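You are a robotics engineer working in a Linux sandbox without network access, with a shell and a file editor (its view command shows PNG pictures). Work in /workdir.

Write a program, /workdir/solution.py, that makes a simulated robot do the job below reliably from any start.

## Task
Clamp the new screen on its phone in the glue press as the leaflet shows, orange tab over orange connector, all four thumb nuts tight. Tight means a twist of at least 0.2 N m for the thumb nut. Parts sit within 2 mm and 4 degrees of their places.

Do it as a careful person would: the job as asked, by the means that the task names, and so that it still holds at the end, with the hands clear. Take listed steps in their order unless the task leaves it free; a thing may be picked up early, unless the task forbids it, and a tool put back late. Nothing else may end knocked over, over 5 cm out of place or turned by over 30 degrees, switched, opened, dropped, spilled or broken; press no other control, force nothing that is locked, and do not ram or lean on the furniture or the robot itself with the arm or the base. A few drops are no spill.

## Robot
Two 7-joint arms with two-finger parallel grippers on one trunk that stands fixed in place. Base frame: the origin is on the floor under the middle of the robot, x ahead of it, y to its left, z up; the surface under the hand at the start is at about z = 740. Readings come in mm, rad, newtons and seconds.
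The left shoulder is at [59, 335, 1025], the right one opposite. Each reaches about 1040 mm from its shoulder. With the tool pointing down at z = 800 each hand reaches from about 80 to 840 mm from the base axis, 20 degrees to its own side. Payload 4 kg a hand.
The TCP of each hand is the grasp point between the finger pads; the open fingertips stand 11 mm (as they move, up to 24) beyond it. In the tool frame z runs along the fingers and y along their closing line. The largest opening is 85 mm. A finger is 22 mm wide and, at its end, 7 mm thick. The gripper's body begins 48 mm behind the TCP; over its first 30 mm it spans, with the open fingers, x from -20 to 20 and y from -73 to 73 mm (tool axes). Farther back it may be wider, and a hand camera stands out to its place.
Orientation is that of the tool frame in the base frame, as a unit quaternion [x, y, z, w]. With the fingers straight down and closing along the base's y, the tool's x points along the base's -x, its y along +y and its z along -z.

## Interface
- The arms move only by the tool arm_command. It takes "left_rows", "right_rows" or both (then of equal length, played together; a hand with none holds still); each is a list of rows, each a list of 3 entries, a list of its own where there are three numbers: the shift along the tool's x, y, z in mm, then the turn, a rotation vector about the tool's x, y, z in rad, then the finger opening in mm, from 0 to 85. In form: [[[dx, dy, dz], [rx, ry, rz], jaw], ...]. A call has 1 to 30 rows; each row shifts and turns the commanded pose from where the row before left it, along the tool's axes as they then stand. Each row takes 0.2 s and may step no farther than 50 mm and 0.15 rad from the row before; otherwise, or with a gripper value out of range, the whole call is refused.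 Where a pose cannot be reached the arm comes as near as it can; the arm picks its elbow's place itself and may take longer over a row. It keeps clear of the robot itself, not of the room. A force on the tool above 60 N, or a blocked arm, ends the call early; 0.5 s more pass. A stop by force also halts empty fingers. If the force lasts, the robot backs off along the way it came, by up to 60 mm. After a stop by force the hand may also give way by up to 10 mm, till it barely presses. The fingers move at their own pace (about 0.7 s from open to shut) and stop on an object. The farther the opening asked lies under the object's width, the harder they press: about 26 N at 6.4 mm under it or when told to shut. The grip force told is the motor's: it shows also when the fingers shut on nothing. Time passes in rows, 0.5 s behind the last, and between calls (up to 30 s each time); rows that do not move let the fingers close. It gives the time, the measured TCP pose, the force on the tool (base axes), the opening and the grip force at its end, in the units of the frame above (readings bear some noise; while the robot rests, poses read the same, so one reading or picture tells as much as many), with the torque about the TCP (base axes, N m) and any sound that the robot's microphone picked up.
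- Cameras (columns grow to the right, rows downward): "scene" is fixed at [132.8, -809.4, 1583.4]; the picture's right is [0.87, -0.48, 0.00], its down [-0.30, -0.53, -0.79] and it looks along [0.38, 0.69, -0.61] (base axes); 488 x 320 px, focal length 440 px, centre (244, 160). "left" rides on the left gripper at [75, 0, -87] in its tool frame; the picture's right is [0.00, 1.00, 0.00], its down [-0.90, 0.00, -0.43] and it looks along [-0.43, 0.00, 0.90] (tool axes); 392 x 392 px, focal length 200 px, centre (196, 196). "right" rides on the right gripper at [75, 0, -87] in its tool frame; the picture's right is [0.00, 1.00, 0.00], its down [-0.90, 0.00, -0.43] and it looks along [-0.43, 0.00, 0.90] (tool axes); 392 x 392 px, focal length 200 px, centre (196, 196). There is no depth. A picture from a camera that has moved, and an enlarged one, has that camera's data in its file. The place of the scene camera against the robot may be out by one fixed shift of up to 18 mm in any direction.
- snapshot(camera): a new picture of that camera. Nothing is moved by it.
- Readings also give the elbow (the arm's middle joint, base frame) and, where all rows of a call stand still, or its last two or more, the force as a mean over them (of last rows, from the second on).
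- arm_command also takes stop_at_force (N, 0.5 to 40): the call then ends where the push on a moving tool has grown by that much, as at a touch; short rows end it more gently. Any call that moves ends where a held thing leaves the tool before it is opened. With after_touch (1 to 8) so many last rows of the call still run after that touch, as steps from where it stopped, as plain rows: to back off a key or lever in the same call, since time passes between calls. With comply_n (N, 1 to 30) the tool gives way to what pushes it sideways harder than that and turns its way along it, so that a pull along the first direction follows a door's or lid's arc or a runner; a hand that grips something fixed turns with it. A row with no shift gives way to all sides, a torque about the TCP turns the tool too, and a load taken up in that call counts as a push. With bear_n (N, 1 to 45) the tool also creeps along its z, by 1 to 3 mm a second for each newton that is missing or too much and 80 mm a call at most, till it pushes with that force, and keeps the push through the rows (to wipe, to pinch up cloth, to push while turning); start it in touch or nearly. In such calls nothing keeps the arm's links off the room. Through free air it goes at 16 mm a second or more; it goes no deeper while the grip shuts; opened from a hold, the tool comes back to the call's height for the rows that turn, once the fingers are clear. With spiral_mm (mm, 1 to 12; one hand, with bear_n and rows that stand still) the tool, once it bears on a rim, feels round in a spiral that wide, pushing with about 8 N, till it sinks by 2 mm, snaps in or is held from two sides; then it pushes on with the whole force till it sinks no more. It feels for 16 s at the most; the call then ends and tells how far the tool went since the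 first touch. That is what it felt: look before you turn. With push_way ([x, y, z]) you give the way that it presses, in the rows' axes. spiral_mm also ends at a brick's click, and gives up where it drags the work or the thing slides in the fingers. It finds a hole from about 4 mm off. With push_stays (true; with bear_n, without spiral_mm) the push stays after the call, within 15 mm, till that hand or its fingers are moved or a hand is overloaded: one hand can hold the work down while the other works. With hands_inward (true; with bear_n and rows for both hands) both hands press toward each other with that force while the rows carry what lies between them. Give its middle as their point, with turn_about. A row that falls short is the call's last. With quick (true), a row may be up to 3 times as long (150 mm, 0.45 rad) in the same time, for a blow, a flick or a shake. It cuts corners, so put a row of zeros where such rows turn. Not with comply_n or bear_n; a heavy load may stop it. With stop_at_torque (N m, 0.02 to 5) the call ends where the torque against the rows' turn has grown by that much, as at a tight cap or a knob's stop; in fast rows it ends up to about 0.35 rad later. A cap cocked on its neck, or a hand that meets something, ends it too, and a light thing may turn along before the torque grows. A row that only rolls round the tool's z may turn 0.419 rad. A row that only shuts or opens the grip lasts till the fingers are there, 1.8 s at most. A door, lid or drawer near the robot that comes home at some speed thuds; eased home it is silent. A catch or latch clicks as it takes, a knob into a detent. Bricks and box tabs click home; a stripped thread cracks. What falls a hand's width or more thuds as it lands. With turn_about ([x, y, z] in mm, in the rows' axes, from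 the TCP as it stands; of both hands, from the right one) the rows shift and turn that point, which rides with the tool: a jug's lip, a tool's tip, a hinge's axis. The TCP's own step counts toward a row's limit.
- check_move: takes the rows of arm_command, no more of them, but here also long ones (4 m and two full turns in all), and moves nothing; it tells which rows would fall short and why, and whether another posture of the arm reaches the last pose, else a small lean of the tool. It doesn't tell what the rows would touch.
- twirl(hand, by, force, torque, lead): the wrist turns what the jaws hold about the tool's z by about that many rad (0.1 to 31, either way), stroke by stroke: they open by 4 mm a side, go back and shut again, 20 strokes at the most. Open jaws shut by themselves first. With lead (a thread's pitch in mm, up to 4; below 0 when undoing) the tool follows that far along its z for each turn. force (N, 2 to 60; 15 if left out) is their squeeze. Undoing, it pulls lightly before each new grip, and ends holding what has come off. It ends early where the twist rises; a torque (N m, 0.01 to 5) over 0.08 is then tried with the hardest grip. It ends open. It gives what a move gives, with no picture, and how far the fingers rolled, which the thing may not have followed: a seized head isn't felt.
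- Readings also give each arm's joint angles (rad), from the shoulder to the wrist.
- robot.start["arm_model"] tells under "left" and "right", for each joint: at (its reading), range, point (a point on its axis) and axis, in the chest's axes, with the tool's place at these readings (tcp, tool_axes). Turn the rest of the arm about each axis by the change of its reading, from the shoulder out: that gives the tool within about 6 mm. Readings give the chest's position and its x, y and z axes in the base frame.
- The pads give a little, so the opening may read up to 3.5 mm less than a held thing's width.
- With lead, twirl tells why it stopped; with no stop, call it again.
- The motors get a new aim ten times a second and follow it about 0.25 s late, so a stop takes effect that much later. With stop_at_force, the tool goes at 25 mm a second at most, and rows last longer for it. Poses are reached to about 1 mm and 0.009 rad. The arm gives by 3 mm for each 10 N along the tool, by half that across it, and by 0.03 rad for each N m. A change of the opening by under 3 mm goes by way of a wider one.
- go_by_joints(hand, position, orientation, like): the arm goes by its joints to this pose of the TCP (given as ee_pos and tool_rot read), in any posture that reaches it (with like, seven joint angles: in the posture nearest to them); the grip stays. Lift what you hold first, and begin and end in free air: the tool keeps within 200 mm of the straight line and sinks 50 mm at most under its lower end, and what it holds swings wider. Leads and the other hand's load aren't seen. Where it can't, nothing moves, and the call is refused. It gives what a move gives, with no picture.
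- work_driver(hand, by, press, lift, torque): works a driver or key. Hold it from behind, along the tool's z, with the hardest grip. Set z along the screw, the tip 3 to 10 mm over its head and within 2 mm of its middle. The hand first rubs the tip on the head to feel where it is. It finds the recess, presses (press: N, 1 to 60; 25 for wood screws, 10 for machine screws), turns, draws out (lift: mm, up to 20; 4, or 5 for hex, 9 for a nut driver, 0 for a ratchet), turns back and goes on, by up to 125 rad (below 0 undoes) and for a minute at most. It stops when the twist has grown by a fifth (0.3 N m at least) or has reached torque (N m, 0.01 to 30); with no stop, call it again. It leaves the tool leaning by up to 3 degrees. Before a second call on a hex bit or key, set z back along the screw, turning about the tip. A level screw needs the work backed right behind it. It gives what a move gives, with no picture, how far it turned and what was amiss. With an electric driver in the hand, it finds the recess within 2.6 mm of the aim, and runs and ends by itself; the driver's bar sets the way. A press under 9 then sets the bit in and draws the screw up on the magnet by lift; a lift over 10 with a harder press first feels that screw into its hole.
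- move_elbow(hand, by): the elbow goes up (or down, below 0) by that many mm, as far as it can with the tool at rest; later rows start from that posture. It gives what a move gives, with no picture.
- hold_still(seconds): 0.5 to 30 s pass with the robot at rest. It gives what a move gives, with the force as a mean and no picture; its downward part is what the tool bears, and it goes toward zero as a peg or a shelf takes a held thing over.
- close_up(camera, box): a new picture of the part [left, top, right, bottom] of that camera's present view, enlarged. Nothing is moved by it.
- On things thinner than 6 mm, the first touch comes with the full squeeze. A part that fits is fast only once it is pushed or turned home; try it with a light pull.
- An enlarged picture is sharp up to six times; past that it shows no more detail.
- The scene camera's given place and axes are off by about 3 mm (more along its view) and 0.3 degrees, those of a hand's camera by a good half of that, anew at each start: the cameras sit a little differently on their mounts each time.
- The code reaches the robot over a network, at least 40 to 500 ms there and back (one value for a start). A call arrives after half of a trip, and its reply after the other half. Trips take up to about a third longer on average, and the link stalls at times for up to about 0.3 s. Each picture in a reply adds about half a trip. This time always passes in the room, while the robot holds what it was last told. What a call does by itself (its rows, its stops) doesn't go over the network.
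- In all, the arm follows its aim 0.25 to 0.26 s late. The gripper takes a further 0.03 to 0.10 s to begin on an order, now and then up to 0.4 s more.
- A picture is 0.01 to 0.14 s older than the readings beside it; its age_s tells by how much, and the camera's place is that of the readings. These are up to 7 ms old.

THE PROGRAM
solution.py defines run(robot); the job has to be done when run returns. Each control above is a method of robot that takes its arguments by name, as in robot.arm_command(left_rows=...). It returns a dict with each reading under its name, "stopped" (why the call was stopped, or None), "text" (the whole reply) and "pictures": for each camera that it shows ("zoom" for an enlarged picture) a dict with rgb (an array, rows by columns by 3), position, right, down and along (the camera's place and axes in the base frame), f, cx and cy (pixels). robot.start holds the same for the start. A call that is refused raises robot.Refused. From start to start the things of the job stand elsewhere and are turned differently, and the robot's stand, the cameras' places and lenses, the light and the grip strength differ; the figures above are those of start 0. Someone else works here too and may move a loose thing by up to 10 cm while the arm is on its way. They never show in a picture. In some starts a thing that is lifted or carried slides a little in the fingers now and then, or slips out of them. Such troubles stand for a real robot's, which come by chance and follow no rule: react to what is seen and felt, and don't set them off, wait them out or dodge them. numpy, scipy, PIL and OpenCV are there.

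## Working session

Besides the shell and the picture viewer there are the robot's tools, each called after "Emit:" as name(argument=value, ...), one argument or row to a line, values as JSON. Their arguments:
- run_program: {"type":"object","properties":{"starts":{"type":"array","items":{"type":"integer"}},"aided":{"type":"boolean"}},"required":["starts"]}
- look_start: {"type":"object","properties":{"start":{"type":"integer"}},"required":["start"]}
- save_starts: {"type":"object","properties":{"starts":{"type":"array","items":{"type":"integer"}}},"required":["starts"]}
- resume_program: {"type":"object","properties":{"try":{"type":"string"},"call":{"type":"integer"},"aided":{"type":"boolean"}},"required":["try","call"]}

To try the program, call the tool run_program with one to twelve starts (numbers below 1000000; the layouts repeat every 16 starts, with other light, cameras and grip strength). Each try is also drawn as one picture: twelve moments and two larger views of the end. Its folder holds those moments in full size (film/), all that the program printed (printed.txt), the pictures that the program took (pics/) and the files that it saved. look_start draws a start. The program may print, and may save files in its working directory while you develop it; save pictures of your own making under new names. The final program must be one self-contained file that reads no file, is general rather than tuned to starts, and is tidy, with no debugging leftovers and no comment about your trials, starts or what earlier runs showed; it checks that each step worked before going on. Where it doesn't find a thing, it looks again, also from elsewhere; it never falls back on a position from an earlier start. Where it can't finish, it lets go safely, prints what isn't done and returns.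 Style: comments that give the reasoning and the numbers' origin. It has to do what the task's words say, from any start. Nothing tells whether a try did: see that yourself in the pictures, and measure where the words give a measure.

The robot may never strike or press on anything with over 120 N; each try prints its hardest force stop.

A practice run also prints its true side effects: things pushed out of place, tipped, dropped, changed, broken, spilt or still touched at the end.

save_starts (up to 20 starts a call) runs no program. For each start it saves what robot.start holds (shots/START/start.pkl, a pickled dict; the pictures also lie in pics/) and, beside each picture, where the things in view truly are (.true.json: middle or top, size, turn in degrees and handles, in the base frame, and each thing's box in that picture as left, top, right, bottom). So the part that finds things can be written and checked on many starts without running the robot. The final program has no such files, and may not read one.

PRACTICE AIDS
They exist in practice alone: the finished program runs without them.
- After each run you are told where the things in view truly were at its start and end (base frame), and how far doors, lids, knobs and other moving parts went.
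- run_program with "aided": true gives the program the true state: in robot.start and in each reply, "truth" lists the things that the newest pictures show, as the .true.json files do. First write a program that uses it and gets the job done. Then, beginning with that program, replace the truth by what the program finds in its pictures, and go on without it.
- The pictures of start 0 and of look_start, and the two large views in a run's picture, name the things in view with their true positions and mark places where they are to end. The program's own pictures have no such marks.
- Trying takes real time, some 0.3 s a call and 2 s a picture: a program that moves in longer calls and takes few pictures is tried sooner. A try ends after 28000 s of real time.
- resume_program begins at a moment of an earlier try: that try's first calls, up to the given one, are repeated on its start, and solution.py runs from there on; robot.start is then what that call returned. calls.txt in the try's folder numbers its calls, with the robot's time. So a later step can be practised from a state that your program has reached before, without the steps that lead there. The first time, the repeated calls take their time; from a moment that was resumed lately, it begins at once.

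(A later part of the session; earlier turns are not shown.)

```bash
cd /workdir; cat dev/p2_vision.py dev/p3_arm.py
```

```text
# ------------------------------------------------------------------------------------------------
# Pictures
# ------------------------------------------------------------------------------------------------

def likeness(colour, rgb):
    """How much pixels look like a colour, about 0 to 1. The pixels are scaled so that the bench's
    blue channel is 1. Shares of the channel sum are used, as they hardly depend on the light:
    blue less red is about 0.33 on the bench and the press, 0.2 on the clear plate and 0 on grey."""
    red, green, blue = np.moveaxis(rgb / (rgb.sum(-1, keepdims=True) + 0.05), -1, 0)
    if colour == 'green':
        return ramp(green - np.maximum(red, blue), 0.04, 0.14)
    if colour == 'red':
        return ramp(red - np.maximum(green, blue), 0.18, 0.30)
    if colour == 'yellow':
        return ramp(np.minimum(red, green) - blue, 0.08, 0.20)
    if colour == 'pale':  # only the step from one side of an edge to the other has a meaning
        return (0.4 - (blue - red)) / 0.08
    if colour == 'shaded':  # likewise
        return -np.log(rgb.max(-1) + 0.02) / 0.3
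    bluish = ramp(blue - red, 0.10, 0.24)
    if colour == 'blue':
        return bluish
    if colour == 'metal':
        return (1 - bluish) * ramp(rgb.min(-1), 0.15, 0.3)
    return ramp(rgb.max(-1), 0.7, 0.35) * (1 - 0.9 * bluish) * ramp(np.ptp(rgb, axis=-1), 0.3, 0.15)


def stated_tool(picture):
    """The tool's pose as a picture's data give it; its axes are finer than the readings'."""
    axes = np.stack([picture['right'], picture['down'], picture['along']], 1)
    stated = pose_of(picture['position'], Rotation.from_matrix(axes).as_matrix())
    return stated @ inverse(NOMINAL_MOUNT)


class Camera:
    """A hand camera's calibration."""

    def __init__(self, picture, tool):
        self.mount = NOMINAL_MOUNT
        self.shifts = []
        self.note(picture, tool)
        rgb = picture['rgb'].astype(float)
        bench = rgb[(rgb[..., 2] > 1.6 * rgb[..., 0]) & (rgb[..., 2] > 60)]
        self.level = np.median(bench[:, 2]) if len(bench) else 200.0

    def note(self, picture, tool):
        """The place that a picture states and the TCP's reading differ by a fixed shift of about
        1 mm. Its median over all pictures so far is taken as the bias."""
        self.shifts.append(stated_tool(picture)[:3, 3] - tool[:3, 3])
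        self.bias = np.median(self.shifts, axis=0)


class View:
    """A picture of a hand camera, with what is needed to measure in it."""

    def __init__(self, picture, camera, opening):
        self.camera, self.opening = camera, opening
        self.rgb = picture['rgb'].astype(np.float32) / np.float32(camera.level)
        self.focus = picture['f']
        self.centre = np.array([picture['cx'], picture['cy']]) - 0.5  # pixel middles are at +0.5
        self.stated_tool = stated_tool(picture)
        self.hidden = np.zeros(self.rgb.shape[:2], np.uint8)
        for body in finger_bodies(opening) + [PALM]:
            self.hide(carry(self.tool, body.reshape(-1, 3)))

    @property
    def tool(self):
        return shifted(self.stated_tool, -self.camera.bias)

    @property
    def pose(self):
        return self.tool @ self.camera.mount

    def project(self, points):
        local = carry(inverse(self.pose), points)
        return local[..., :2] / np.maximum(local[..., 2:], 1) * self.focus + self.centre

    def hide(self, points):
        """Leaves out what lies behind the convex body with these corners."""
        hull = cv2.convexHull(np.clip(self.project(points), -2e4, 2e4).round().astype(np.int32))
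        cv2.fillConvexPoly(self.hidden, hull, 1)
        cv2.polylines(self.hidden, [hull], True, 1, 1 + int(self.focus / 150))

    def shows(self, pixels):
        at = [pixels[..., 1], pixels[..., 0]]
        return map_coordinates(self.hidden, at, order=0, mode='constant', cval=1) == 0

    def colours(self, pixels):
        at = [pixels[..., 1], pixels[..., 0]]
        return np.stack([map_coordinates(self.rgb[..., c], at, order=1, mode='nearest')
                         for c in range(3)], -1)


# ------------------------------------------------------------------------------------------------
# Coarse search: the bench as seen from straight above
# ------------------------------------------------------------------------------------------------

MAP_CORNER = np.array([230.0, -480.0])  # with MAP_SIZE: all that the hands reach on the bench
MAP_SIZE = (760, 1120)                  # one cell a millimetre


def look_up(grid, points):
    """The values of a map at base-frame points."""
    rows = np.clip(points[..., 0] - MAP_CORNER[0] + 0.5, 0, MAP_SIZE[0] - 1).astype(np.int32)
    columns = np.clip(points[..., 1] - MAP_CORNER[1] + 0.5, 0, MAP_SIZE[1] - 1).astype(np.int32)
    return grid[rows, columns]


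def map_points(z):
    """The base-frame point of each map cell, on the plane at height z."""
    return np.dstack([np.moveaxis(np.indices(MAP_SIZE), 0, -1) + MAP_CORNER, np.full(MAP_SIZE, z)])


def top_view(views, z):
    """The views laid on the plane at height z; each cell comes from the view most straight over
    it. Cells that no view shows are black, like the floor."""
    rgb = np.zeros(MAP_SIZE + (3,), np.float32)
    best = np.full(MAP_SIZE, np.inf, np.float32)
    rows, columns = np.indices(MAP_SIZE, np.float32, sparse=True)
    on_plane = np.array([[0, 1, MAP_CORNER[0]], [1, 0, MAP_CORNER[1]], [0, 0, z], [0, 0, 1]])
    for view in views:
        lens = np.array([[view.focus, 0, view.centre[0]], [0, view.focus, view.centre[1]], [0, 0, 1]])
        warp = (lens @ inverse(view.pose)[:3] @ on_plane, MAP_SIZE[::-1])
        hidden = cv2.warpPerspective(view.hidden, *warp, borderValue=1,
                                     flags=cv2.WARP_INVERSE_MAP | cv2.INTER_NEAREST)
        colours = cv2.warpPerspective(view.rgb, *warp, borderMode=cv2.BORDER_REPLICATE,
                                      flags=cv2.WARP_INVERSE_MAP | cv2.INTER_LINEAR)
        x, y = view.pose[:2, 3] - MAP_CORNER
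        offset = np.hypot(rows - x, columns - y)
        better = (hidden == 0) & (offset < best)
        rgb[better], best[better] = colours[better], offset[better]
    return cv2.GaussianBlur(rgb, (0, 0), 0.8)


def small_patches(patches, largest):
    """Drops the patches of more than so many square millimetres."""
    _, labels, stats, _ = cv2.connectedComponentsWithStats((patches > 0.4).astype(np.uint8))
    return patches * (stats[labels, cv2.CC_STAT_AREA] < largest)


def search(kind, views, z):
    """Places where a part of this kind may lie on a surface at height z, as (score, pose), the
    best first. The score is the share of its edges that show the right change of colour."""
    rgb = top_view(views, z + kind.size[2] * 0.6)
    colour, spot = kind.spot
    maps = {c: likeness(c, rgb) for c in {colour} | {edges.colour for edges in kind.edges}}
    patches = maps[colour]
    if kind is PRESS:  # a rivet has 50 square mm; the board and the leaflet are grey too
        patches = small_patches(patches, 200)
    elif colour == 'dark':  # the screen has 5500; the floor is dark too
        patches = small_patches(patches, 9000)
    if kind.round:  # a ring's middle is its hole
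        patches = cv2.blur(patches, (11, 11))
    step = 2 if kind.round or kind is PRESS else 5 if kind is BOARD else 3
    starts = np.argwhere(patches[::step, ::step] > 0.4) * step + MAP_CORNER
    if len(starts) == 0:
        return []
    span = 3.0 if kind in (PRESS, PHONE, SCREEN) else 4.5  # from an edge to the pixels compared
    found = []
    for yaw in np.arange(0, kind.period or 1e-3, np.radians(2 if kind is PRESS else 3)):
        turn = rotation(yaw * UP)[:2, :2]
        middles = (starts - turn @ spot).astype(np.float32)
        steps = []
        for edges in kind.edges:
            thin = slice(None, None, 1 + len(edges.points) // 50)
            points, normals = edges.points[thin] @ turn.T, edges.normals[thin] @ turn.T
            inner, outer = [look_up(maps[edges.colour], middles[:, None] + (points + d * normals))
                            for d in (-span, span)]
            steps.append(np.clip(inner - outer, 0, 1))
        scores = np.hstack(steps).mean(1)
        found += [(scores[i], *middles[i], yaw) for i in np.flatnonzero(scores > 0.35)]
    found = np.array(sorted(found, reverse=True)).reshape(-1, 4)
    places = []
    while len(found) and len(places) < 16:
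        score, x, y, yaw = found[0]
        near = np.linalg.norm(found[:, 1:3] - (x, y), axis=1) < 0.8 * kind.size[1]
        # The score has a flat top, so its middle is a better guess than its highest point.
        turns = wrapped(found[:, 3] - yaw, kind.period or 1)
        top = near & (found[:, 0] > score - 0.04) & (abs(turns) < 0.2)
        places.append((score, level_pose(*found[top, 1:3].mean(0), z, yaw + turns[top].mean())))
        found = found[~near]
    return places


# ------------------------------------------------------------------------------------------------
# Fine measurement: fitting a part's edges to close-ups
# ------------------------------------------------------------------------------------------------

@dataclass
class Sighting:
    """Edge points of a part and the pixels at which one view shows them."""
    view: View
    points: np.ndarray   # in the part's frame
    pixels: np.ndarray
    normals: np.ndarray  # across the edge, in the picture
    scale: np.ndarray    # mm a pixel
    expected: int        # how many points ought to show

    def misses(self, pose):
        """How far, in mm, the edges of a part at this pose lie from those seen."""
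        offsets = self.view.project(carry(pose, self.points)) - self.pixels
        return (offsets * self.normals).sum(1) * self.scale


def sight(edges, view, pose, reach):
    """Looks for the edges within reach (mm) of where a part at this pose would have them."""
    eye = carry(inverse(pose), view.pose[:3, 3])
    # Of a wall's corners, the one that the camera sees farthest out makes the outline.
    out, height = np.array(edges.section, float).T
    eye_out = ((eye[:2] - edges.points) * edges.normals).sum(1)
    corner = np.argmax((out - eye_out[:, None]) / (eye[2] - height), axis=1)
    points = np.c_[edges.points + out[corner, None] * edges.normals, height[corner]]
    outward = np.c_[edges.normals, np.zeros(len(points))]
    pixels = view.project(carry(pose, points))
    along = view.project(carry(pose, points + 0.1 * np.cross(UP, outward))) - pixels
    along /= np.linalg.norm(along, axis=1, keepdims=True) + 1e-9
    across = np.stack([along[:, 1], -along[:, 0]], 1)
    away = view.project(carry(pose, points + 0.1 * outward)) - pixels
    across *= np.sign((away * across).sum(1))[:, None]
    scale = np.linalg.norm(points - eye, axis=1) / view.focus

    # Colour profiles across the edge in half pixels, each the mean of five lines.
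    span = max(reach / np.median(scale), 2.0)
    steps = np.arange(-int(2 * span) - 6, int(2 * span) + 7) / 2
    lines = pixels[:, None] + steps[:, None] * across[:, None]
    profile = np.mean([view.colours(lines + d * along[:, None]) for d in (-2, -1, 0, 1, 2)], axis=0)
    clear = view.shows(lines)
    slope = np.linalg.norm(gaussian_filter1d(profile, 1.6, axis=1, order=1), axis=2)
    like = likeness(edges.colour, profile)
    drop = np.clip(np.roll(like, 5, 1) - np.roll(like, -5, 1), 0, 1)
    before, after = np.roll(slope, 1, 1), np.roll(slope, -1, 1)
    usable = ((slope >= before) & (slope > after) & (drop > 0.2) & (slope > 0.006)
              & (abs(steps) <= span) & np.roll(clear, 5, 1) & np.roll(clear, -5, 1))
    merit = usable * np.sqrt(slope) * drop * np.exp(-0.5 * (steps / span) ** 2)
    best = (np.arange(len(points)), merit.argmax(1))
    seen = merit[best] > 0
    bend = np.maximum(2 * slope[best] - before[best] - after[best], 1e-9)
    peak = steps[best[1]] + 0.25 * (after[best] - before[best]) / bend  # top of the parabola
    due = clear[:, len(steps) // 2 - 5] & clear[:, len(steps) // 2 + 5]
    return Sighting(view, points[seen], (pixels + peak[:, None] * across)[seen], across[seen],
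                    scale[seen], int((seen | due).sum()))


def robust_solve(misses, spread, tolerance, start):
    """The small changes that make misses(changes) least. spread is how large each is expected to
    be; misses well over the tolerance hardly count. Neighbouring edge points share their errors,
    so each counts as if it were good to twice the tolerance."""
    x, unit = start / spread, np.eye(len(spread))
    for widen in (4, 2, 1, 1, 1):  # Gauss-Newton steps, with ever less patience for outliers
        now = misses(x * spread)
        slopes = np.stack([(misses((x + 1e-3 * step) * spread) - now) / 1e-3 for step in unit])
        weighted = slopes / (1 + (now / (widen * tolerance)) ** 2) / (2 * tolerance) ** 2
        x = x - np.linalg.solve(weighted @ slopes.T + unit, weighted @ now + x)
    return x * spread


def fit(kind, views, guess, spread, reach=7.0):
    """Refines a part's pose; spread is the guess's doubt along and about the part's own axes.
    Returns the pose and the share of the visible edges that lie within 0.5 mm or a pixel of it."""
    pose, share = guess, 0.0
    spread = np.array(spread, float)
    if kind.round:
        spread[5] = 1e-6
    for reach in (reach, 0.6 * reach, min(reach, 2.5), 1.2, 0.9):
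        sightings = [sight(edges, view, pose, reach) for view in views for edges in kind.edges]
        if sum(len(s.points) for s in sightings) < 12:
            return guess, 0.0

        def misses(change):
            return np.concatenate([s.misses(nudged(guess, change)) for s in sightings])

        change = robust_solve(misses, spread, max(0.12, reach / 8), change_between(guess, pose))
        pose = nudged(guess, change)
        close = abs(misses(change)) < np.concatenate([np.maximum(s.scale, 0.5) for s in sightings])
        share = close.sum() / sum(s.expected for s in sightings)
    return pose, share


# ------------------------------------------------------------------------------------------------
# The arms
# ------------------------------------------------------------------------------------------------

class Trouble(Exception):
    """A step has gone wrong; the bench has to be looked over before it is tried again."""


# From the arm model: the wrist lies 309.5 mm behind the TCP and at most 736 mm from the shoulder.
WRIST, REACH = 309.5, 731.0
# The roll is the tool's heading as seen from its shoulder: at pi the camera is on the far side.
# The last joint ends just short of 0 and 2 pi, and near its ends the elbow swings out.
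LEAST_ROLL, MOST_ROLL = 0.55, 5.75
ROW_SHIFT, ROW_TURN, ROW_ROLL, CALL_ROWS = 45.0, 0.145, 0.41, 30  # inside the interface's limits


def tool_pose(position, heading, lean=(0, 0, 0)):
    """The tool pointing down, turned to a heading and then tipped by the rotation vector lean."""
    return pose_of(position, rotation(lean) @ rotation(heading * UP) @ TOOL_DOWN)


def lean_of(tool):
    axis = np.cross(-UP, tool[:3, 2])
    sine = np.linalg.norm(axis)
    return axis * np.arctan2(sine, -tool[2, 2]) / max(sine, 1e-9)


def heading_of(tool):
    return yaw_of(rotation(-lean_of(tool)) @ tool[:3, :3] @ TOOL_DOWN)


class Arm:
    def __init__(self, robot, name):
        self.robot, self.name = robot, name
        self.side = 1 if name == 'left' else -1
        self.shoulder = np.array([60.0, 330.0 * self.side, 1025.0])
        self.read(robot.start)
        self.jaw = min(self.width, 85.0)  # the opening asked for
        self.lens = robot.start['pictures'][name]
        self.camera = Camera(self.lens, self.pose)

    def read(self, reply):
        def reading(key):
            return np.array(reply[f'{self.name}_{key}'], float)

        self.pose = pose_of(reading('ee_pos'), Rotation.from_quat(reading('tool_rot')).as_matrix())
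        self.width = float(reading('grip_width'))
        self.force, self.torque = reading('contact_force'), reading('wrist_torque')
        self.elbow = reading('elbow')
        # The last joint tells the roll roughly, but without doubt about whole turns.
        rough = np.pi - self.side * reading('joint angles')[6]
        self.roll = rough + wrapped(self.roll_at(self.pose) - rough)

    def bearing(self, position):
        return np.arctan2(position[1] - self.shoulder[1], position[0] - self.shoulder[0])

    def roll_at(self, tool):
        return (heading_of(tool) - self.bearing(tool[:3, 3])) % (2 * np.pi)

    def stretch(self, tool):
        """The distance from shoulder to wrist."""
        return np.linalg.norm(tool[:3, 3] - WRIST * tool[:3, 2] - self.shoulder)

    def within_reach(self, tool):
        """The pose, tipped about the TCP towards the shoulder as far as the arm's length asks."""
        if self.stretch(tool) <= REACH:
            return tool
        home, back = self.shoulder - tool[:3, 3], -tool[:3, 2]
        distance = np.linalg.norm(home)
        allowed = (distance ** 2 + WRIST ** 2 - REACH ** 2) / (2 * distance * WRIST)
        excess = np.arccos(back @ home / distance) - np.arccos(min(allowed, 1))
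        axis = np.cross(back, home)
        return pose_of(tool[:3, 3], rotation(axis / np.linalg.norm(axis) * excess) @ tool[:3, :3])

    def play(self, changes, **options):
        """Runs rows of six numbers each. Returns why they were stopped, or None."""
        rows = [[list(map(float, c[:3])), list(map(float, c[3:])), float(self.jaw)] for c in changes]
        for first in range(0, len(rows), CALL_ROWS):
            options[f'{self.name}_rows'] = rows[first:first + CALL_ROWS]
            reply = self.robot.arm_command(**options)
            self.read(reply)
            if reply['stopped']:
                return reply['stopped']
        return None

    def way_to(self, goal, step):
        """Rows along the straight line to a pose, rolling the way that the last joint allows."""
        start, end = self.pose[:3, 3], goal[:3, 3]
        headings = self.bearing(start) + self.roll, self.bearing(end) + self.roll_at(goal)
        count = int(np.linalg.norm(end - start) / step) + 1
        while True:
            stages = zip(*[np.linspace(a, b, count + 1)[1:] for a, b in (
                (start, end), headings, (lean_of(self.pose), lean_of(goal)))])
            poses = [self.pose] + [self.within_reach(tool_pose(*stage)) for stage in stages]
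            changes = np.array([change_between(a, b) for a, b in zip(poses, poses[1:])])
            turn = max(np.linalg.norm(changes[:, 3:], axis=1).max(), np.ptp(headings) / count)
            if turn <= ROW_TURN:
                return changes
            count = max(count + 1, int(count * turn / ROW_TURN))

    def move(self, goal):
        """Goes through free air."""
        stopped = self.play(self.way_to(goal, ROW_SHIFT))
        if stopped:
            raise Trouble(f'the {self.name} arm was {stopped}')
        if np.linalg.norm(self.pose[:3, 3] - goal[:3, 3]) > 12:
            raise Trouble(f'the {self.name} arm has fallen short')

    def feel(self, goal, step=5.0, force=6.0):
        """Goes until it touches something, and tells whether it did. A stop comes 0.25 s late and
        the arm gives by 1 mm for 3 N, so each mm of the step adds some 4 N to the touch."""
        return self.play(self.way_to(goal, step), stop_at_force=force) is not None

    def settle(self, goal, points, tolerance):
        """The joints come to rest up to 1 mm off, anew each time. Corrects until the points (in
        the tool's frame) are within the tolerance of where the goal has them, seen from above."""
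        for attempt in range(12):
            off = (carry(self.pose, points) - carry(goal, points)) * (1, 1, 0.4)
            if np.linalg.norm(off, axis=1).max() < tolerance * (1 + attempt / 12):
                return
            self.feel(goal)

    def turning(self, axis, angle, step):
        """Rows that turn the tool clockwise, as seen from above, about a pose's vertical."""
        upright = np.linalg.norm(lean_of(self.pose)) < 0.02
        count = int(abs(angle) / min(step, ROW_ROLL if upright else ROW_TURN)) + 1
        if upright and apart(self.pose, axis) < 1:  # a pure roll may be faster than other rows
            return [np.array([0, 0, 0, 0, 0, angle / count])] * count
        count = max(count, int(abs(angle) / ROW_TURN) + 1)
        pivot = pose_of(axis[:3, 3])
        turned = pivot @ level_pose(yaw=-angle / count) @ inverse(pivot) @ self.pose
        return [change_between(self.pose, turned)] * count

    def free_turn(self, axis):
        """How far the tool can turn clockwise about a pose's vertical."""
        pivot = pose_of(axis[:3, 3])
        for angle in np.arange(0, self.roll - LEAST_ROLL, 0.05):
            if self.stretch(pivot @ level_pose(yaw=-angle) @ inverse(pivot) @ self.pose) > REACH:
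                return angle
        return self.roll - LEAST_ROLL

    def raise_elbow(self):
        """The elbow drifts outward in some moves, where it could meet the wall; this brings it
        back to the top of its circle about the line from shoulder to wrist."""
        line = self.pose[:3, 3] - WRIST * self.pose[:3, 2] - self.shoulder
        line /= np.linalg.norm(line)
        spoke = self.elbow - self.shoulder
        spoke -= (spoke @ line) * line
        sag = np.linalg.norm(spoke) * np.hypot(*line[:2]) - spoke[2]
        if sag > 0.25 * np.linalg.norm(spoke):
            self.read(self.robot.move_elbow(hand=self.name, by=float(sag)))

    def set_jaw(self, opening):
        self.jaw = float(np.clip(opening, 0, 85))
        self.play([np.zeros(6)])

    def look(self, points):
        """A close-up that takes in these points."""
        local = carry(inverse(self.pose @ self.camera.mount), points)
        pixels = local[:, :2] / np.maximum(local[:, 2:], 1) * self.lens['f']
        pixels += self.lens['cx'], self.lens['cy']
        whole = len(self.lens['rgb'])
        size = np.clip(np.ptp(pixels, axis=0).max(), whole / 6, whole)  # sharp up to six times
        corner = np.clip((pixels.min(0) + pixels.max(0) - size) / 2, 0, whole - size)
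        return self.close_up([*corner, *(corner + size)])

    def close_up(self, box):
        reply = self.robot.close_up(camera=self.name, box=[float(v) for v in box])
        picture = reply['pictures']['zoom']
        self.camera.note(picture, self.pose)
        return View(picture, self.camera, self.width)
```

```bash
cd /workdir; cat dev/p4_plan.py
```

```text
# ------------------------------------------------------------------------------------------------
# What is known of the bench
# ------------------------------------------------------------------------------------------------

# Doubts about a pose, along and about the part's own axes.
ANY_POSE = (8, 8, 5, 0.1, 0.1, 0.1)
LYING_FLAT = (8, 8, 0.02, 1e-4, 1e-4, 0.1)
SEEN = 0.55  # a part counts as seen where this share of its edges fits


class Bench:
    def __init__(self):
        self.table = 740.0  # roughly; a touch on the press tells it exactly
        self.press = self.board = None
        self.loose, self.placed = [], []
        self.room = self.bare = None  # maps: distance from tall things, and from all but bare bench

    @property
    def parts(self):
        return [part for part in (self.press, self.board) if part] + self.loose + self.placed

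    @property
    def top(self):
        """The height of the highest thing that a hand has to pass over."""
        return max(part.top for part in self.parts)

    def on_press(self, height, stud=(0, 0)):
        return self.press.pose @ level_pose(*stud, height)

    def missing(self):
        """The kinds of which fewer parts are known than the job needs."""
        known = [part.kind for part in self.loose + self.placed]
        return [kind for kind, count in NEEDED.items() if known.count(kind) < count]

    def surface_under(self, kind, pose):
        """The height at which a part would lie flat at this place."""
        under = [part for part in (self.board, self.press, *self.placed)
                 if part and not part.kind.round and part.beside(pose[:3, 3])[0] < 0]
        if not under:
            return self.table
        if under[-1] is self.board and kind in (PHONE, SCREEN):
            return self.table + PEDESTAL_HEIGHT
        floors = {MOULD: MOULD_FLOOR, PHONE: PHONE_FLOOR}
        return under[-1].pose[2, 3] + floors.get(under[-1].kind, under[-1].kind.size[2])

    def locate(self, kind, views, guess, reach, margin=0.08):
        """Fits a part's pose, and returns it with the share of edges that fit. The part is taken
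        to lie flat, which is the more exact fit, unless a free pose does better by the margin."""
        # A round part's turn is free, so the grips tried can be parallel to the press's sides.
        yaw = yaw_of(self.press.pose if kind.round else guess)
        flat = level_pose(*guess[:2, 3], self.surface_under(kind, guess), yaw)
        flat, flat_share = fit(kind, views, flat, LYING_FLAT, reach)
        if flat_share > 1 - margin:
            return flat, flat_share
        free, free_share = fit(kind, views, level_pose(*guess[:3, 3], yaw), ANY_POSE, reach)
        return (free, free_share) if free_share > flat_share + margin else (flat, flat_share)

    def find_press(self, views):
        for _, guess in search(PRESS, views, self.table + BASE_HEIGHT)[:3]:
            pose, share = fit(PRESS, views, guess, LYING_FLAT, 5)
            if share > 0.1:
                # The leaflet shows the orange ends at the right, which is towards -y.
                self.press = Part(PRESS, pose @ level_pose(yaw=np.pi * (pose[1, 0] > 0)))
                return

    def find_loose(self, views):
        """Looks for each part that isn't known, large ones first: the orange tab would pass for a
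        buffer and the plate's knob for a nut, but they lie inside the outlines found before."""
        if not self.board:
            for score, guess in search(BOARD, views, self.table)[:1]:
                if score > 0.6:
                    self.board = Part(BOARD, fit(BOARD, views, guess, LYING_FLAT)[0])
        for kind in self.missing():
            if kind.round and self.room is None:
                self.draw_maps(views)
            heights = [self.table, self.table + PEDESTAL_HEIGHT][::-1 if kind in (PHONE, SCREEN) else 1]
            if self.placed:  # it may have fallen on the stack
                heights.append(self.surface_under(kind, self.press.pose))
            for height in heights:
                if kind in self.missing():
                    self.find(kind, views, height)
        if self.room is None:
            self.draw_maps(views)

    def find(self, kind, views, height):
        for score, guess in search(kind, views, height):
            if score < 0.45 or kind not in self.missing():
                break
            if not self.taken(kind, guess):
                best = sorted(views, key=lambda view: -self.sees(view, Part(kind, guess)))[:3]
                pose, share = self.locate(kind, best, guess, 6, margin=0.4)
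                if share > 0.45 and not self.taken(kind, pose):
                    self.loose.append(Part(kind, pose))

    @staticmethod
    def sees(view, part):
        """How well a view shows a part: how much of it, and how near."""
        return view.shows(view.project(part.corners())).mean() - apart(view.pose, part.pose) / 1000

    def taken(self, kind, pose):
        """Whether what seems a part at this pose is rather a piece of something known."""
        if kind.round and look_up(self.room, pose[:3, 3]) < -10:
            return True
        for other in self.loose + self.placed:
            if other.kind is kind or (other.kind is PLATE and kind is NUT):
                if apart(other.pose, pose) < 0.8 * kind.size[1]:
                    return True
            elif other.kind in (PHONE, SCREEN) and (kind.round or other in self.loose):
                if other.beside(pose[:3, 3])[0] < 3:
                    return True
        return False

    def draw_maps(self, views):
        """All that is neither blue bench, dark floor nor a known part is taken to be tall: the
        wall, the leaflet on its stand, the rack, and whatever no view shows."""
        def distance_from(area):
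            return cv2.distanceTransform(1 - area.astype(np.uint8), cv2.DIST_L2, 3)

        rgb, points = top_view(views, self.table), map_points(self.table)
        lit = rgb.max(-1) > 0.25
        blue = likeness('blue', rgb) > 0.5
        strange = lit & ~blue | (rgb.max(-1) == 0)
        for part in self.parts:
            strange &= part.beside(points)[0] > 12
        tall = cv2.morphologyEx(strange.astype(np.uint8), cv2.MORPH_CLOSE, np.ones((5, 5)))
        tall = cv2.morphologyEx(tall, cv2.MORPH_OPEN, np.ones((33, 33)))  # wider than a nut
        self.room = distance_from(tall) - distance_from(1 - tall)
        self.bare = distance_from(cv2.medianBlur((~(lit & blue)).astype(np.uint8), 5))

    def free_spot(self, kind):
        """A clear place in front of the robot, where both hands reach straight down."""
        spots = np.array(list(product(range(380, 640, 10), range(-200, 210, 10), [self.table])))
        gaps = np.min([part.beside(spots)[0] for part in self.parts] + [look_up(self.bare, spots)], 0)
        gaps = np.minimum(gaps, np.hypot(*kind.size[:2]) / 2 + 45)
        best = np.argmax(gaps - 0.02 * np.linalg.norm(spots - (540, 0, self.table), axis=1))
        return level_pose(*spots[best], yaw_of(self.press.pose))

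    def around(self, part, pose):
        """What a hand must keep off when it holds the part at this pose. The stack that the part
        lies on is no such thing: its layers are made to be gripped where they lie."""
        gaps = {other: other.beside(pose[:3, 3])[0] for other in self.parts if other is not part}
        return [other for other, gap in gaps.items()
                if gap < 100 and not (gap < 0 and other in self.placed)]

    def crowding(self, points, obstacles):
        """The cost of having the hand's points where they are; infinite if they touch a thing."""
        gaps = np.array([part.clearance(points) for part in obstacles]
                        + [4 * (points[:, 2].min() - self.table)])
        if gaps.min() < 1:
            return np.inf
        tall = look_up(self.room, points).min()
        return 0.08 * (np.maximum(6 - gaps, 0) ** 2).sum() + 0.05 * max(25 - tall, 0)


# ------------------------------------------------------------------------------------------------
# Choosing hand and grip. Costs only rank the choices; 1 is about as bad as a lean of 8 degrees.
# ------------------------------------------------------------------------------------------------

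FINGER_ROOM = 10.0  # the fingers come and go with 5 mm to spare on each side
WORKING_LEAN, MOST_LEAN = np.radians([20, 30])  # at the press, and to fetch a part from far out
FIRST_SWING = 0.7   # a nut is set on with room to turn it by twice this angle


@lru_cache(maxsize=None)
def holds(kind, most_lean):
    """The ways to grip a kind of part, as (cost, the tool's pose in the part's frame). The tool
    may lean about the line along which its fingers close, so that the pads stay upright."""
    by_middle = kind.round or kind is PLATE  # a round thing is gripped, from any side
    headings = np.arange(0, 2 * np.pi, np.pi / 12) if by_middle else (0, np.pi)
    leans = np.arange(0 if by_middle else -most_lean, most_lean + 0.01, np.radians(5))
    shifts = (0, -4, 4) if by_middle else (0, -10, 10, -20, 20)
    ways = []
    for heading, lean, shift, lift in product(headings, leans, shifts, (0, 1.2)[:2 - kind.round]):
        # The height sets the fingertips' lower corner at kind.tips.
        height = tip_reach(kind.grip) * np.cos(lean) + FINGER_HALF_WIDTH * abs(np.sin(lean))
        # A leaning pad meets the part nearer to that corner; half of this is made up for.
        slant = (height - 5) * np.tan(lean) / 2
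        if by_middle and abs(shift - slant) > 7:
            continue
        hold = tool_pose((shift + slant, 0, kind.tips + lift + height), 0, (0, lean, 0))
        cost = 7 * abs(lean) + abs(shift) * (0.12 if by_middle else 0.03) + lift
        ways.append((cost, level_pose(yaw=heading) @ hold))
    return ways


def awkwardness(arm, tool, slack=0):
    """The cost of a pose for an arm; infinite where the arm doesn't get there."""
    over_the_middle = -arm.side * tool[1, 3]
    short = arm.stretch(raised(tool, 15)) - (REACH - 3)  # each mm of it tips the tool by 0.2 degrees
    if short > slack or over_the_middle > 220 or not LEAST_ROLL <= arm.roll_at(tool) <= MOST_ROLL:
        return np.inf
    inward = -tool[:2, 2] @ (tool[:2, 3] - arm.shoulder[:2]) / apart(tool, pose_of(arm.shoulder))
    # An inward lean swings the elbow out.
    return 0.002 * over_the_middle + 10 * max(inward, 0) + 0.4 * max(short, 0)


def rolled(arm, pose, hold, roll):
    """A round part's pose, turned about the vertical so that the tool that holds it has this roll."""
    turn = rotation((roll - arm.roll_at(pose @ hold)) * UP)
    return pose_of(pose[:3, 3], turn @ pose[:3, :3])


@dataclass
class Plan:
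    cost: float
    arm: Arm
    part: Part
    hold: np.ndarray  # the tool's pose in the part's frame
    goal: np.ndarray  # the part's pose at the end


def best_plan(bench, arms, part, goal, start=None, obstacles=()):
    """The easiest way to bring a part to a goal with one grip, or None."""
    kind, options = part.kind, []
    start = part.pose if start is None else start
    onto_press = goal[2, 3] > bench.table + 1
    swing = FIRST_SWING if kind is NUT and onto_press else 0
    for arm, (cost, hold) in product(arms, holds(kind, WORKING_LEAN if onto_press else MOST_LEAN)):
        pick = start @ hold
        cost += awkwardness(arm, pick, slack=12)
        if cost == np.inf:
            continue
        if kind.round:  # with the camera on the far side, a lean is outward
            ends = [rolled(arm, goal, hold, np.pi + swing)]
            cost += np.inf if arm.stretch(rolled(arm, goal, hold, np.pi - swing) @ hold) > REACH else 0
        else:
            ends = [goal @ level_pose(yaw=yaw) for yaw in np.arange(0, 6, kind.period)]
        for end in ends:
            rolls = arm.roll, arm.roll_at(pick), arm.roll_at(end @ hold)
            # The orange end is best seen from the camera's side, the tool's +x.
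            seen_badly = kind in (PHONE, SCREEN) and hold[0, 0] < 0
            total = cost + awkwardness(arm, end @ hold) + 0.1 * abs(np.diff(rolls)).sum() + seen_badly
            options.append(Plan(total, arm, part, hold, end))

    # Clearance takes long to work out, so only for plans that can still win.
    points = hand_points(kind.grip + FINGER_ROOM, kind.grip)
    at_start, at_goal = [bench.around(part, pose) + list(obstacles) for pose in (start, goal)]
    best = None
    for plan in sorted(options, key=lambda plan: plan.cost):
        if plan.cost >= (best.cost if best else np.inf):
            break
        plan.cost += bench.crowding(carry(start @ plan.hold, points), at_start)
        if plan.cost < (best.cost if best else np.inf):
            plan.cost += bench.crowding(carry(plan.goal @ plan.hold, points), at_goal)
        if plan.cost < (best.cost if best else np.inf):
            best = plan
    return best


def fingertip_at(arm, point, heading):
    """The tool's pose with its shut fingertips at a point, leaning as far as the reach asks."""
    tool = tool_pose(point + tip_reach(0) * UP, heading)
    for _ in range(2):
        tool = arm.within_reach(tool)
        tips = carry(tool, [(x, y, tip_reach(0)) for x in (-11, 11) for y in (-7.5, 7.5)])
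        tool = shifted(tool, point - (*tips[:, :2].mean(0), tips[:, 2].min()))
    return tool


def best_pull(bench, arm, part):
    """For a flat part that lies too far out to be gripped: how to draw it nearer with the shut
    fingertips behind one of its sides. Returns the tool's first pose and the way, or None."""
    length, width, _ = part.kind.size
    outline = filled(block((-length / 2, length / 2), (-width / 2, width / 2), (1.5, 1.5)), 4)
    others = [other for other in bench.parts if other is not part]
    spot, home = bench.free_spot(part.kind), pose_of(arm.shoulder)
    choices = []
    for side_middle in np.array([(length, 0, 0), (-length, 0, 0), (0, width, 0), (0, -width, 0)]) / 2:
        behind = carry(part.pose, side_middle)
        out = (behind - part.pose[:3, 3]) * (1, 1, 0) / np.linalg.norm(side_middle)
        headings = yaw_of(part.pose) + np.arange(4) * np.pi / 2
        heading = min(headings, key=lambda h: abs(wrapped(h - arm.bearing(behind) - np.pi)))
        # The fingertips are 11 mm to their side, and come down with 6 mm to spare.
        first = fingertip_at(arm, behind + 17 * out + 2 * UP, heading)
        for way in range(0, 100, 6):
            moved = shifted(part.pose, -way * out)
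            gain = apart(part.pose, home) - apart(moved, home)
            if (gain < 0 or min(other.clearance(carry(moved, outline)) for other in others) < 2 or
                    bench.crowding(carry(shifted(first, -way * out), hand_points(0, 0)), others) > 9):
                break
            if gain > 5:  # best is a place where it can be gripped, else the nearest
                plan = best_plan(bench, [arm], part, spot, start=moved)
                choices.append((plan.cost + way / 100 if plan else 100 - gain / 10, first, -way * out))
    return min(choices, key=lambda choice: choice[0])[1:] if choices else None
```

```bash
cd /workdir; cat dev/p5_job.py
```

```text
# ------------------------------------------------------------------------------------------------
# The job
# ------------------------------------------------------------------------------------------------

FIRM, LIGHT = 9.0, 3.5  # the opening asked lies this far under a part's width: 26 N and about 10 N
SNUG, TIGHT = 0.12, 0.30  # N m. The task asks for 0.2, and the torque reading is good to 0.03.
# Where to try next, along and across the press, when a part doesn't go in.
RETRIES = [(0, 0), (0, 0), (0.5, 0), (-0.5, 0), (0, 0.5), (0, -0.5)]


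class Job:
    def __init__(self, robot):
        self.robot = robot
        self.arms = self.left, self.right = Arm(robot, 'left'), Arm(robot, 'right')
        self.bench = Bench()
        self.active = None  # the arm that is out over the bench
        self.carrying = None  # the plan for the part in its fingers
        self.surveys = 0

    # ---- Getting about -------------------------------------------------------------------------

    def park(self, arm):
        """Up and in, before the arm's own shoulder: clear of the other arm's ground."""
        spot = (390, 370, 1000) if arm is self.left else (350, -480, 1000)
        if apart(arm.pose, pose_of(spot)) > 30:
            roll = np.clip(arm.roll, 1.0, 5.3)
            self.travel(arm, tool_pose(spot, arm.bearing(spot) + roll))

    def use(self, arm):
        if self.active is not arm:
            self.park(self.right if arm is self.left else self.left)
            self.active = arm

    def travel(self, arm, goal, hang=60.0):
        """Goes to a pose, or straight above it, at a height where all that hangs so far under the
        TCP clears the things on the bench."""
        height = (self.bench.top if self.bench.press else 900) + hang
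        if arm.pose[2, 3] < height - 3:
            arm.move(raised(arm.pose, height - arm.pose[2, 3]))
        arm.move(raised(goal, max(height - goal[2, 3], 0)))
        arm.raise_elbow()

    # ---- Looking the bench over ----------------------------------------------------------------

    def survey(self):
        """Pictures of the whole bench from 390 mm above it. Each new survey is made from other
        places, so that what was hidden or lay in a glare shows."""
        forward, aside = [(0, 0), (45, -60), (-70, 40)][self.surveys % 3]
        self.surveys += 1
        stations = [(self.left, 335), (self.left, 40), (self.right, -255)]
        views = []
        for arm, y in stations[::-1] if self.active is self.right else stations:
            self.use(arm)
            arm.jaw = 60.0
            self.travel(arm, tool_pose((590 + forward, y + aside, 1040), 1.5 * np.pi))
            # The upper half of the picture is free of fingers and looks nearly straight down.
            views += [arm.close_up((left, 0, left + 220, 220)) for left in (0, 172)]
        return views

    def rivet_views(self, arm):
        """Close-ups of the press from three sides, at three heights."""
        self.use(arm)
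        press, views = self.bench.press, []
        stands = [(1.2, 125, -25), (3.1, 110, 0), (5.0, 140, 25)]
        for roll, height, aside in stands[::-1] if arm.roll > np.pi else stands:
            spot = press.pose[:3, 3] + height * UP
            tool = arm.within_reach(tool_pose(spot, arm.bearing(spot) + roll))
            self.travel(arm, nudged(tool, (-45, aside, 0, 0, 0, 0)))
            views.append(arm.look(press.corners(5)))
        return views

    def touch_press(self, arm):
        """The height of the press's base, felt with shut fingers: a picture alone can't tell it
        from a shift of the camera along its view."""
        spot = self.bench.press.pose[:3, 3]
        tool = fingertip_at(arm, spot, arm.bearing(spot) + arm.roll)
        arm.jaw = 0.0
        self.travel(arm, tool)
        if arm.feel(raised(tool, 6)):
            arm.move(raised(arm.pose, 4))
        if not arm.feel(raised(tool, -15), step=1, force=3):
            raise Trouble('the press is not where it was seen')
        return min(carry(arm.pose, body.reshape(-1, 3))[:, 2].min() for body in finger_bodies(0))

    def calibrate(self):
        """Finds how both cameras sit on their hands, and the press's exact place, from its rivets."""
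        press = self.bench.press
        views = self.rivet_views(self.right) + self.rivet_views(self.left)
        height = self.touch_press(self.left)
        self.bench.table = height - BASE_HEIGHT
        guess = raised(press.pose, height - press.pose[2, 3])
        sightings = []
        for view in views:
            seen_at, _ = fit(PRESS, [view], guess, (3, 3, 3, 0.005, 0.005, 0.02), 5)
            sightings.append(sight(RIVET_EDGES, view, seen_at, 1.0))

        def misses(changes):
            for arm, change in zip(self.arms, changes[3:].reshape(2, 6)):
                arm.camera.mount = nudged(NOMINAL_MOUNT, change)
            press.pose = guess @ level_pose(changes[0], changes[1], 0, changes[2])
            return np.concatenate([sighting.misses(press.pose) for sighting in sightings])

        # The cameras are said to be off by some 2 mm and 0.2 degrees.
        spread = np.r_[5, 5, 0.03, np.tile([1.5, 1.5, 1.5, 0.004, 0.004, 0.004], 2)]
        left_over = misses(robust_solve(misses, spread, 0.25, np.zeros(15)))
        if (abs(left_over) < 0.5).sum() < 0.4 * len(views) * len(RIVET_EDGES.points):
            raise Trouble('the rivets of the press are not seen well')

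    def get_bearings(self):
        views = self.survey()
        self.bench.find_press(views)
        if not self.bench.press:
            raise Trouble('the press is not found')
        self.calibrate()
        self.bench.find_loose(views)

    def look_again(self):
        self.bench.loose = []
        self.bench.find_loose(self.survey())

    # ---- Picking up ----------------------------------------------------------------------------

    def pick(self, plan, goal):
        """Grips the plan's part after two looks at it. Returns the plan as it was carried out, or
        None if the first look shows that this hand can't bring it to the goal."""
        arm, part, bench = plan.arm, plan.part, self.bench
        kind = part.kind
        self.use(arm)
        arm.jaw = kind.grip + FINGER_ROOM
        self.travel(arm, part.pose @ plan.hold)
        views = [arm.look(part.corners(15))]
        part.pose, share = bench.locate(kind, views, part.pose, 8)
        if share < SEEN:
            raise Trouble(f'the {kind.name} is no longer where it was')
        plan = best_plan(bench, [arm], part, goal)
        if plan is None:
            return None
        if np.linalg.norm(change_between(arm.pose, part.pose @ plan.hold)[3:]) > 0.05:
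            self.travel(arm, part.pose @ plan.hold)

        if arm.feel(raised(part.pose @ plan.hold, kind.size[2] + 4)):
            raise Trouble(f'something is in the way to the {kind.name}')
        views.append(arm.look(part.corners(6)))
        before = part.pose
        part.pose, share = bench.locate(kind, views, before, 2.5)
        if fit(kind, views[-1:], part.pose, (0.3, 0.3, 0.3, 0.003, 0.003, 0.003), 1.5)[1] < SEEN:
            raise Trouble(f'the {kind.name} has been moved')
        grip = part.pose @ plan.hold
        if arm.feel(grip, step=3, force=4):
            if arm.pose[2, 3] > grip[2, 3] + 2.5:
                raise Trouble(f'a finger has met something beside the {kind.name}')
            grip = raised(grip, arm.pose[2, 3] - grip[2, 3] + 1)
        arm.settle(grip, [(0, 0, 0)], 0.2 if kind is SCREEN else 0.7)
        arm.set_jaw(kind.grip - FIRM)
        self.check_grip(arm, kind)
        plan.hold = inverse(part.pose) @ arm.pose
        self.carrying = plan
        return plan

    @staticmethod
    def check_grip(arm, kind):
        # The pads give, so the opening may read up to 3.5 mm less than the part's width.
        if not -4 < arm.width - kind.grip < 2:
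            raise Trouble(f'the {kind.name} is not in the fingers')

    # ---- Putting in place ----------------------------------------------------------------------

    def measure_hold(self, plan, height=None):
        """Looks how the part sits in the fingers. Its height is given where it rests on something."""
        arm, kind = plan.arm, plan.part.kind
        self.check_grip(arm, kind)
        view = arm.look(Part(kind, arm.pose @ inverse(plan.hold)).corners(5))
        guess = view.tool @ inverse(plan.hold)
        # The pads fix it across them; it can slide along them and tip about the closing line.
        spread = np.array([2, 2, 1.5, 0.02, 0.02, 0.03] if kind.round or kind is PLATE else
                          [3, 0.7, 1.5, 0.005, 0.05, 0.01])
        if height is not None:
            guess, spread[2] = raised(guess, height - guess[2, 3]), 0.1
        pose, share = fit(kind, [view], guess, spread, 4)
        if share < SEEN:
            raise Trouble(f'the {kind.name} has slipped in the fingers')
        plan.hold = inverse(pose) @ view.tool

    def height_over_goal(self, plan):
        return (plan.arm.pose @ inverse(plan.hold))[2, 3] - plan.goal[2, 3]

    def line_up(self, plan, height, offset=(0, 0)):
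        """Brings the held part to a height over its goal."""
        arm, kind = plan.arm, plan.part.kind
        tool = raised(plan.goal @ level_pose(*offset), height) @ plan.hold
        if arm.feel(tool):
            self.check_grip(arm, kind)
        ends = [(0, 0, 0)] if kind.round else [(-45, 0, 0), (45, 0, 0)]
        arm.settle(tool, carry(inverse(plan.hold), ends), 0.2 if kind is SCREEN else 0.3)

    def bring_over(self, plan, entry):
        """Carries the part to just over the height at which it meets its guides."""
        arm = plan.arm
        self.travel(arm, plan.goal @ plan.hold, hang=plan.hold[2, 3] + 14)
        self.measure_hold(plan)
        if arm.feel(raised(plan.goal, entry + 3) @ plan.hold):
            self.check_grip(arm, plan.part.kind)
            raise Trouble(f'the {plan.part.kind.name} has met something on its way down')
        self.measure_hold(plan)

    def lower(self, plan, entry):
        """Lowers the part until it rests at its goal; lifts it and tries again if it sits up."""
        arm, kind = plan.arm, plan.part.kind
        for offset in RETRIES:
            self.line_up(plan, entry + 1.2, offset)
            past = raised(plan.goal, max(entry - 3, -2.5)) @ plan.hold
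            if not arm.feel(shifted(past, (arm.pose - past)[:3, 3] * (1, 1, 0)), step=1, force=3):
                # It is in its guides now, where it may rub a little.
                arm.feel(raised(arm.pose, -self.height_over_goal(plan) - 2.5), step=1.5, force=6)
            self.check_grip(arm, kind)
            if self.height_over_goal(plan) < (0.55 if kind is SCREEN else 1.0):
                return
            arm.feel(raised(arm.pose, max(entry + 2 - self.height_over_goal(plan), 1)))
            self.measure_hold(plan)
        raise Trouble(f'the {kind.name} does not go into its place')

    def let_go(self, plan):
        """Opens, draws back, and looks whether the part lies at its goal."""
        arm, part, kind = plan.arm, plan.part, plan.part.kind
        part.pose = arm.pose @ inverse(plan.hold)
        arm.set_jaw(kind.grip + FINGER_ROOM - 2)
        self.carrying = None
        arm.move(raised(arm.pose, kind.size[2] + 8))
        view = arm.look(part.corners(5))
        pose, share = fit(kind, [view], plan.goal, (2, 2, 0.7, 0.01, 0.01, 0.03), 3)
        if share < SEEN:
            raise Trouble(f'the {kind.name} is not seen in its place')
        part.pose = pose
        off = change_between(plan.goal, pose)
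        return np.hypot(*off[:2]) < 1.2 and abs(off[2]) < 1.0 and np.linalg.norm(off[3:]) < 0.03

    def pull_nearer(self, part):
        arm = min(self.arms, key=lambda arm: apart(part.pose, pose_of(arm.shoulder)))
        pull = None if part.kind.round or part.kind is PLATE else best_pull(self.bench, arm, part)
        if pull is None:
            raise Trouble(f'the {part.kind.name} cannot be gripped where it lies')
        first, way = pull
        self.use(arm)
        arm.jaw = 0.0
        self.travel(arm, first)
        if arm.feel(first):
            raise Trouble(f'there is no room behind the {part.kind.name}')
        if arm.feel(shifted(first, way * (1 + 6 / np.linalg.norm(way))), step=3):
            raise Trouble(f'the {part.kind.name} does not slide')
        arm.move(shifted(arm.pose, -3 * way / np.linalg.norm(way)))
        part.pose = shifted(part.pose, way)

    def set_aside(self, part):
        """Moves a part towards a clear place from which either hand can take it."""
        spot = self.bench.free_spot(part.kind)
        plan = best_plan(self.bench, self.arms, part, spot)
        if plan is None:
            return self.pull_nearer(part)
        plan = self.pick(plan, spot)
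        if plan:
            self.bring_over(plan, 0)
            self.lower(plan, 0)
            self.let_go(plan)

    def take(self, kind, goal):
        """Grips the loose part of this kind that is easiest to bring to the goal."""
        for _ in range(6):
            parts = [part for part in self.bench.loose if part.kind is kind]
            parts = [part for part in parts if apart(part.pose, goal) < 20] or parts  # one in the way
            if not parts:
                raise Trouble(f'no {kind.name} is found')
            plans = [best_plan(self.bench, self.arms, part, goal) for part in parts]
            if not any(plans):
                self.set_aside(parts[0])
            elif self.pick(min(filter(None, plans), key=lambda plan: plan.cost), goal):
                return self.carrying
        raise Trouble(f'the {kind.name} cannot be brought to its place')

    def put(self, kind, goal, entry):
        """Puts a part at a goal, where it meets its guides at the height entry above it."""
        for _ in range(3):
            plan = self.take(kind, goal)
            self.bring_over(plan, entry)
            self.lower(plan, entry)
            if self.let_go(plan):
                self.bench.loose.remove(plan.part)
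                self.bench.placed.append(plan.part)
                return
        raise Trouble(f'the {kind.name} does not lie right')

    def clear_round_press(self, plate):
        """Sets aside the small parts that would be hard to get at once the plate is on."""
        for part in [part for part in self.bench.loose if part.kind.round]:
            if plate.beside(part.pose[:3, 3])[0] < 45:
                spot = self.bench.free_spot(part.kind)
                now, later = [best_plan(self.bench, self.arms, part, spot, obstacles=more) for more in ([], [plate])]
                if now and (later is None or later.cost > now.cost + 1):
                    self.set_aside(part)

    # ---- The nuts ------------------------------------------------------------------------------

    def start_nut(self, stud):
        """Sets a nut on a stud and turns it until it has taken the thread."""
        goal = self.bench.on_press(STUD_HEIGHT, stud)
        plan = self.take(NUT, goal)
        arm = plan.arm
        self.bring_over(plan, 0)
        for offset in RETRIES:
            self.line_up(plan, 1.2, offset)
            arm.feel(raised(arm.pose, -self.height_over_goal(plan) - 2.5), step=1, force=3)
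            self.check_grip(arm, NUT)
            self.measure_hold(plan, goal[2, 3])
            if apart(arm.pose @ inverse(plan.hold), plan.goal @ level_pose(*offset)) < 0.6:
                turn = min(arm.free_turn(goal), 2.5)
                arm.play([np.zeros(6)] * 2 + arm.turning(goal, turn, ROW_TURN), bear_n=4)
                # A nut that is on the thread holds against a light pull.
                if arm.feel(raised(arm.pose, 4), step=1, force=3):
                    self.check_grip(arm, NUT)
                    break
            else:
                arm.feel(raised(arm.pose, 3))
        else:
            raise Trouble('a thumb nut does not take the thread')
        arm.set_jaw(NUT.grip + FINGER_ROOM)
        self.carrying = None
        plan.part.pose = goal
        self.bench.loose.remove(plan.part)
        self.bench.placed.append(plan.part)

    def turning_grip(self, nut):
        """The arm, lean and range of rolls that give the longest strokes about a nut's axis."""
        choices = []
        for arm, lean in product(self.arms, (0, WORKING_LEAN)):
            height = tip_reach(NUT.grip) * np.cos(lean) + FINGER_HALF_WIDTH * np.sin(lean)
            hold = tool_pose((0, 0, height), 0, (0, lean, 0))
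            rolls = [roll for roll in np.linspace(LEAST_ROLL + 0.01, MOST_ROLL - 0.01, 53)
                     if awkwardness(arm, rolled(arm, nut.pose, hold, roll) @ hold) < 1]
            if rolls:
                merit = np.ptp(rolls) + 0.05 * (arm is self.active) - 0.1 * lean
                choices.append((merit, arm, hold, max(rolls), np.ptp(rolls)))
        if not choices:
            raise Trouble('a stud is out of reach')
        return max(choices, key=lambda choice: choice[0])[1:]

    def tighten(self, nut, torque):
        """Turns a nut stroke by stroke until it resists with the torque. Returns how far it went."""
        arm, hold, first, sweep = self.turning_grip(nut)
        fast = torque < TIGHT
        if not fast:
            first, sweep = min(first, np.pi + 0.75), min(sweep, 1.5)
        self.use(arm)
        arm.jaw = NUT.grip + FINGER_ROOM
        self.travel(arm, rolled(arm, nut.pose, hold, first) @ hold)
        if arm.feel(rolled(arm, nut.pose, hold, first) @ hold):
            raise Trouble('the fingers do not get round a thumb nut')
        turned = 0.0
        while turned < 2 * np.pi * 11:  # the thread above a buffer is 8 turns long
            arm.settle(rolled(arm, nut.pose, hold, first) @ hold, [(0, 0, 0)], 0.5)
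            arm.set_jaw(NUT.grip - (LIGHT if fast else FIRM))
            self.check_grip(arm, NUT)
            roll = arm.roll
            stopped = arm.play(arm.turning(nut.pose, sweep, ROW_ROLL if fast else 0.06), stop_at_torque=torque)
            twist, stroke = arm.torque[2], roll - arm.roll
            turned += stroke
            nut.pose = raised(nut.pose, -PITCH * stroke / (2 * np.pi))
            arm.set_jaw(NUT.grip + FINGER_ROOM)
            if stopped:
                return turned
            arm.play(arm.turning(nut.pose, -stroke, ROW_ROLL))
        raise Trouble('a thumb nut turns without getting tight')

    # ---- The whole -----------------------------------------------------------------------------

    def layer(self, kind):
        return next(part for part in self.bench.placed if part.kind is kind)

    def steps(self):
        """The leaflet's steps, as (what is done, how). Each layer is aimed at the one below it as
        that was seen to lie; the heights are those of the parts."""
        bench = self.bench

        def on(kind, height):
            below = self.layer(kind).pose
            return level_pose(*below[:2, 3], bench.press.pose[2, 3] + height, yaw_of(below))

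        def on_mould(height):  # the mould may lie either way round
            pose = on(MOULD, height)
            return pose @ level_pose(yaw=np.pi * (pose[:2, 0] @ bench.press.pose[:2, 0] < 0))

        phone = MOULD_FLOOR
        screen = phone + PHONE_FLOOR
        pad = screen + SCREEN.size[2]
        plate = pad + PAD.size[2]
        buffer = plate + PLATE.size[2]
        yield 'look the bench over', self.get_bearings
        yield 'mould into the press', lambda: self.put(MOULD, bench.on_press(0), GUIDE_HEIGHT)
        yield 'phone into the mould', lambda: self.put(PHONE, on_mould(phone), MOULD.size[2] - phone)
        yield 'screen onto the phone', lambda: self.put(SCREEN, on(PHONE, screen), PHONE.size[2] - PHONE_FLOOR)
        yield 'pad onto the screen', lambda: self.put(PAD, on(SCREEN, pad), 0)
        yield 'make room round the press', lambda: self.clear_round_press(Part(PLATE, bench.on_press(plate)))
        yield 'plate onto the studs', lambda: self.put(PLATE, bench.on_press(plate), STUD_HEIGHT - plate)
        # The studs farthest from the right arm come first, while there is a choice of parts.
        studs = sorted(STUDS, key=lambda stud: (-stud[1], stud[0]))
        for stud in studs:
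            yield 'buffer onto a stud', lambda stud=stud: self.put(BUFFER, bench.on_press(buffer, stud), STUD_HEIGHT - buffer)
        for stud in studs:
            yield 'nut onto a stud', lambda stud=stud: self.start_nut(stud)
        for torque in (SNUG, TIGHT, TIGHT):
            for stud in STUDS:
                yield 'tighten', lambda stud=stud, torque=torque: print('turned', self.tighten(self.nut_on(stud), torque))

    def nut_on(self, stud):
        return min((part for part in self.bench.placed if part.kind is NUT),
                   key=lambda nut: apart(nut.pose, self.bench.on_press(0, stud)))

    def free_hand(self):
        """Sets down on the bench what the hand still holds, and opens it."""
        arm, plan, self.carrying = self.active, self.carrying, None
        if plan and arm.width > arm.jaw + 3:
            spot = self.bench.free_spot(plan.part.kind)
            tool = rolled(arm, spot, plan.hold, np.pi) @ plan.hold
            self.travel(arm, tool)
            arm.feel(raised(tool, -5), step=3, force=4)
        if arm:
            arm.set_jaw(arm.width + FINGER_ROOM - 2)

    def attempt(self, name, step):
        """Does a step, looking the bench over anew after each mishap. Tells whether it is done."""
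        for failures in range(6):
            try:
                if failures:
                    self.free_hand()
                    if self.bench.room is not None:
                        self.look_again()
                step()
                return True
            except (Trouble, self.robot.Refused) as trouble:
                print(f'{name}: {trouble}')
        return False

    def withdraw(self):
        self.free_hand()
        for arm in self.arms:
            self.park(arm)


def run(robot):
    job = Job(robot)
    steps = list(job.steps())
    while steps and job.attempt(*steps[0]):
        steps.pop(0)
    try:
        job.withdraw()
    except (Trouble, robot.Refused) as trouble:
        print(f'The hands may not be clear: {trouble}')
    if steps:
        print('Not done: ' + '; '.join(name for name, _ in steps))
    else:
        print('The screen is clamped on its phone, with all four thumb nuts tight.')
```

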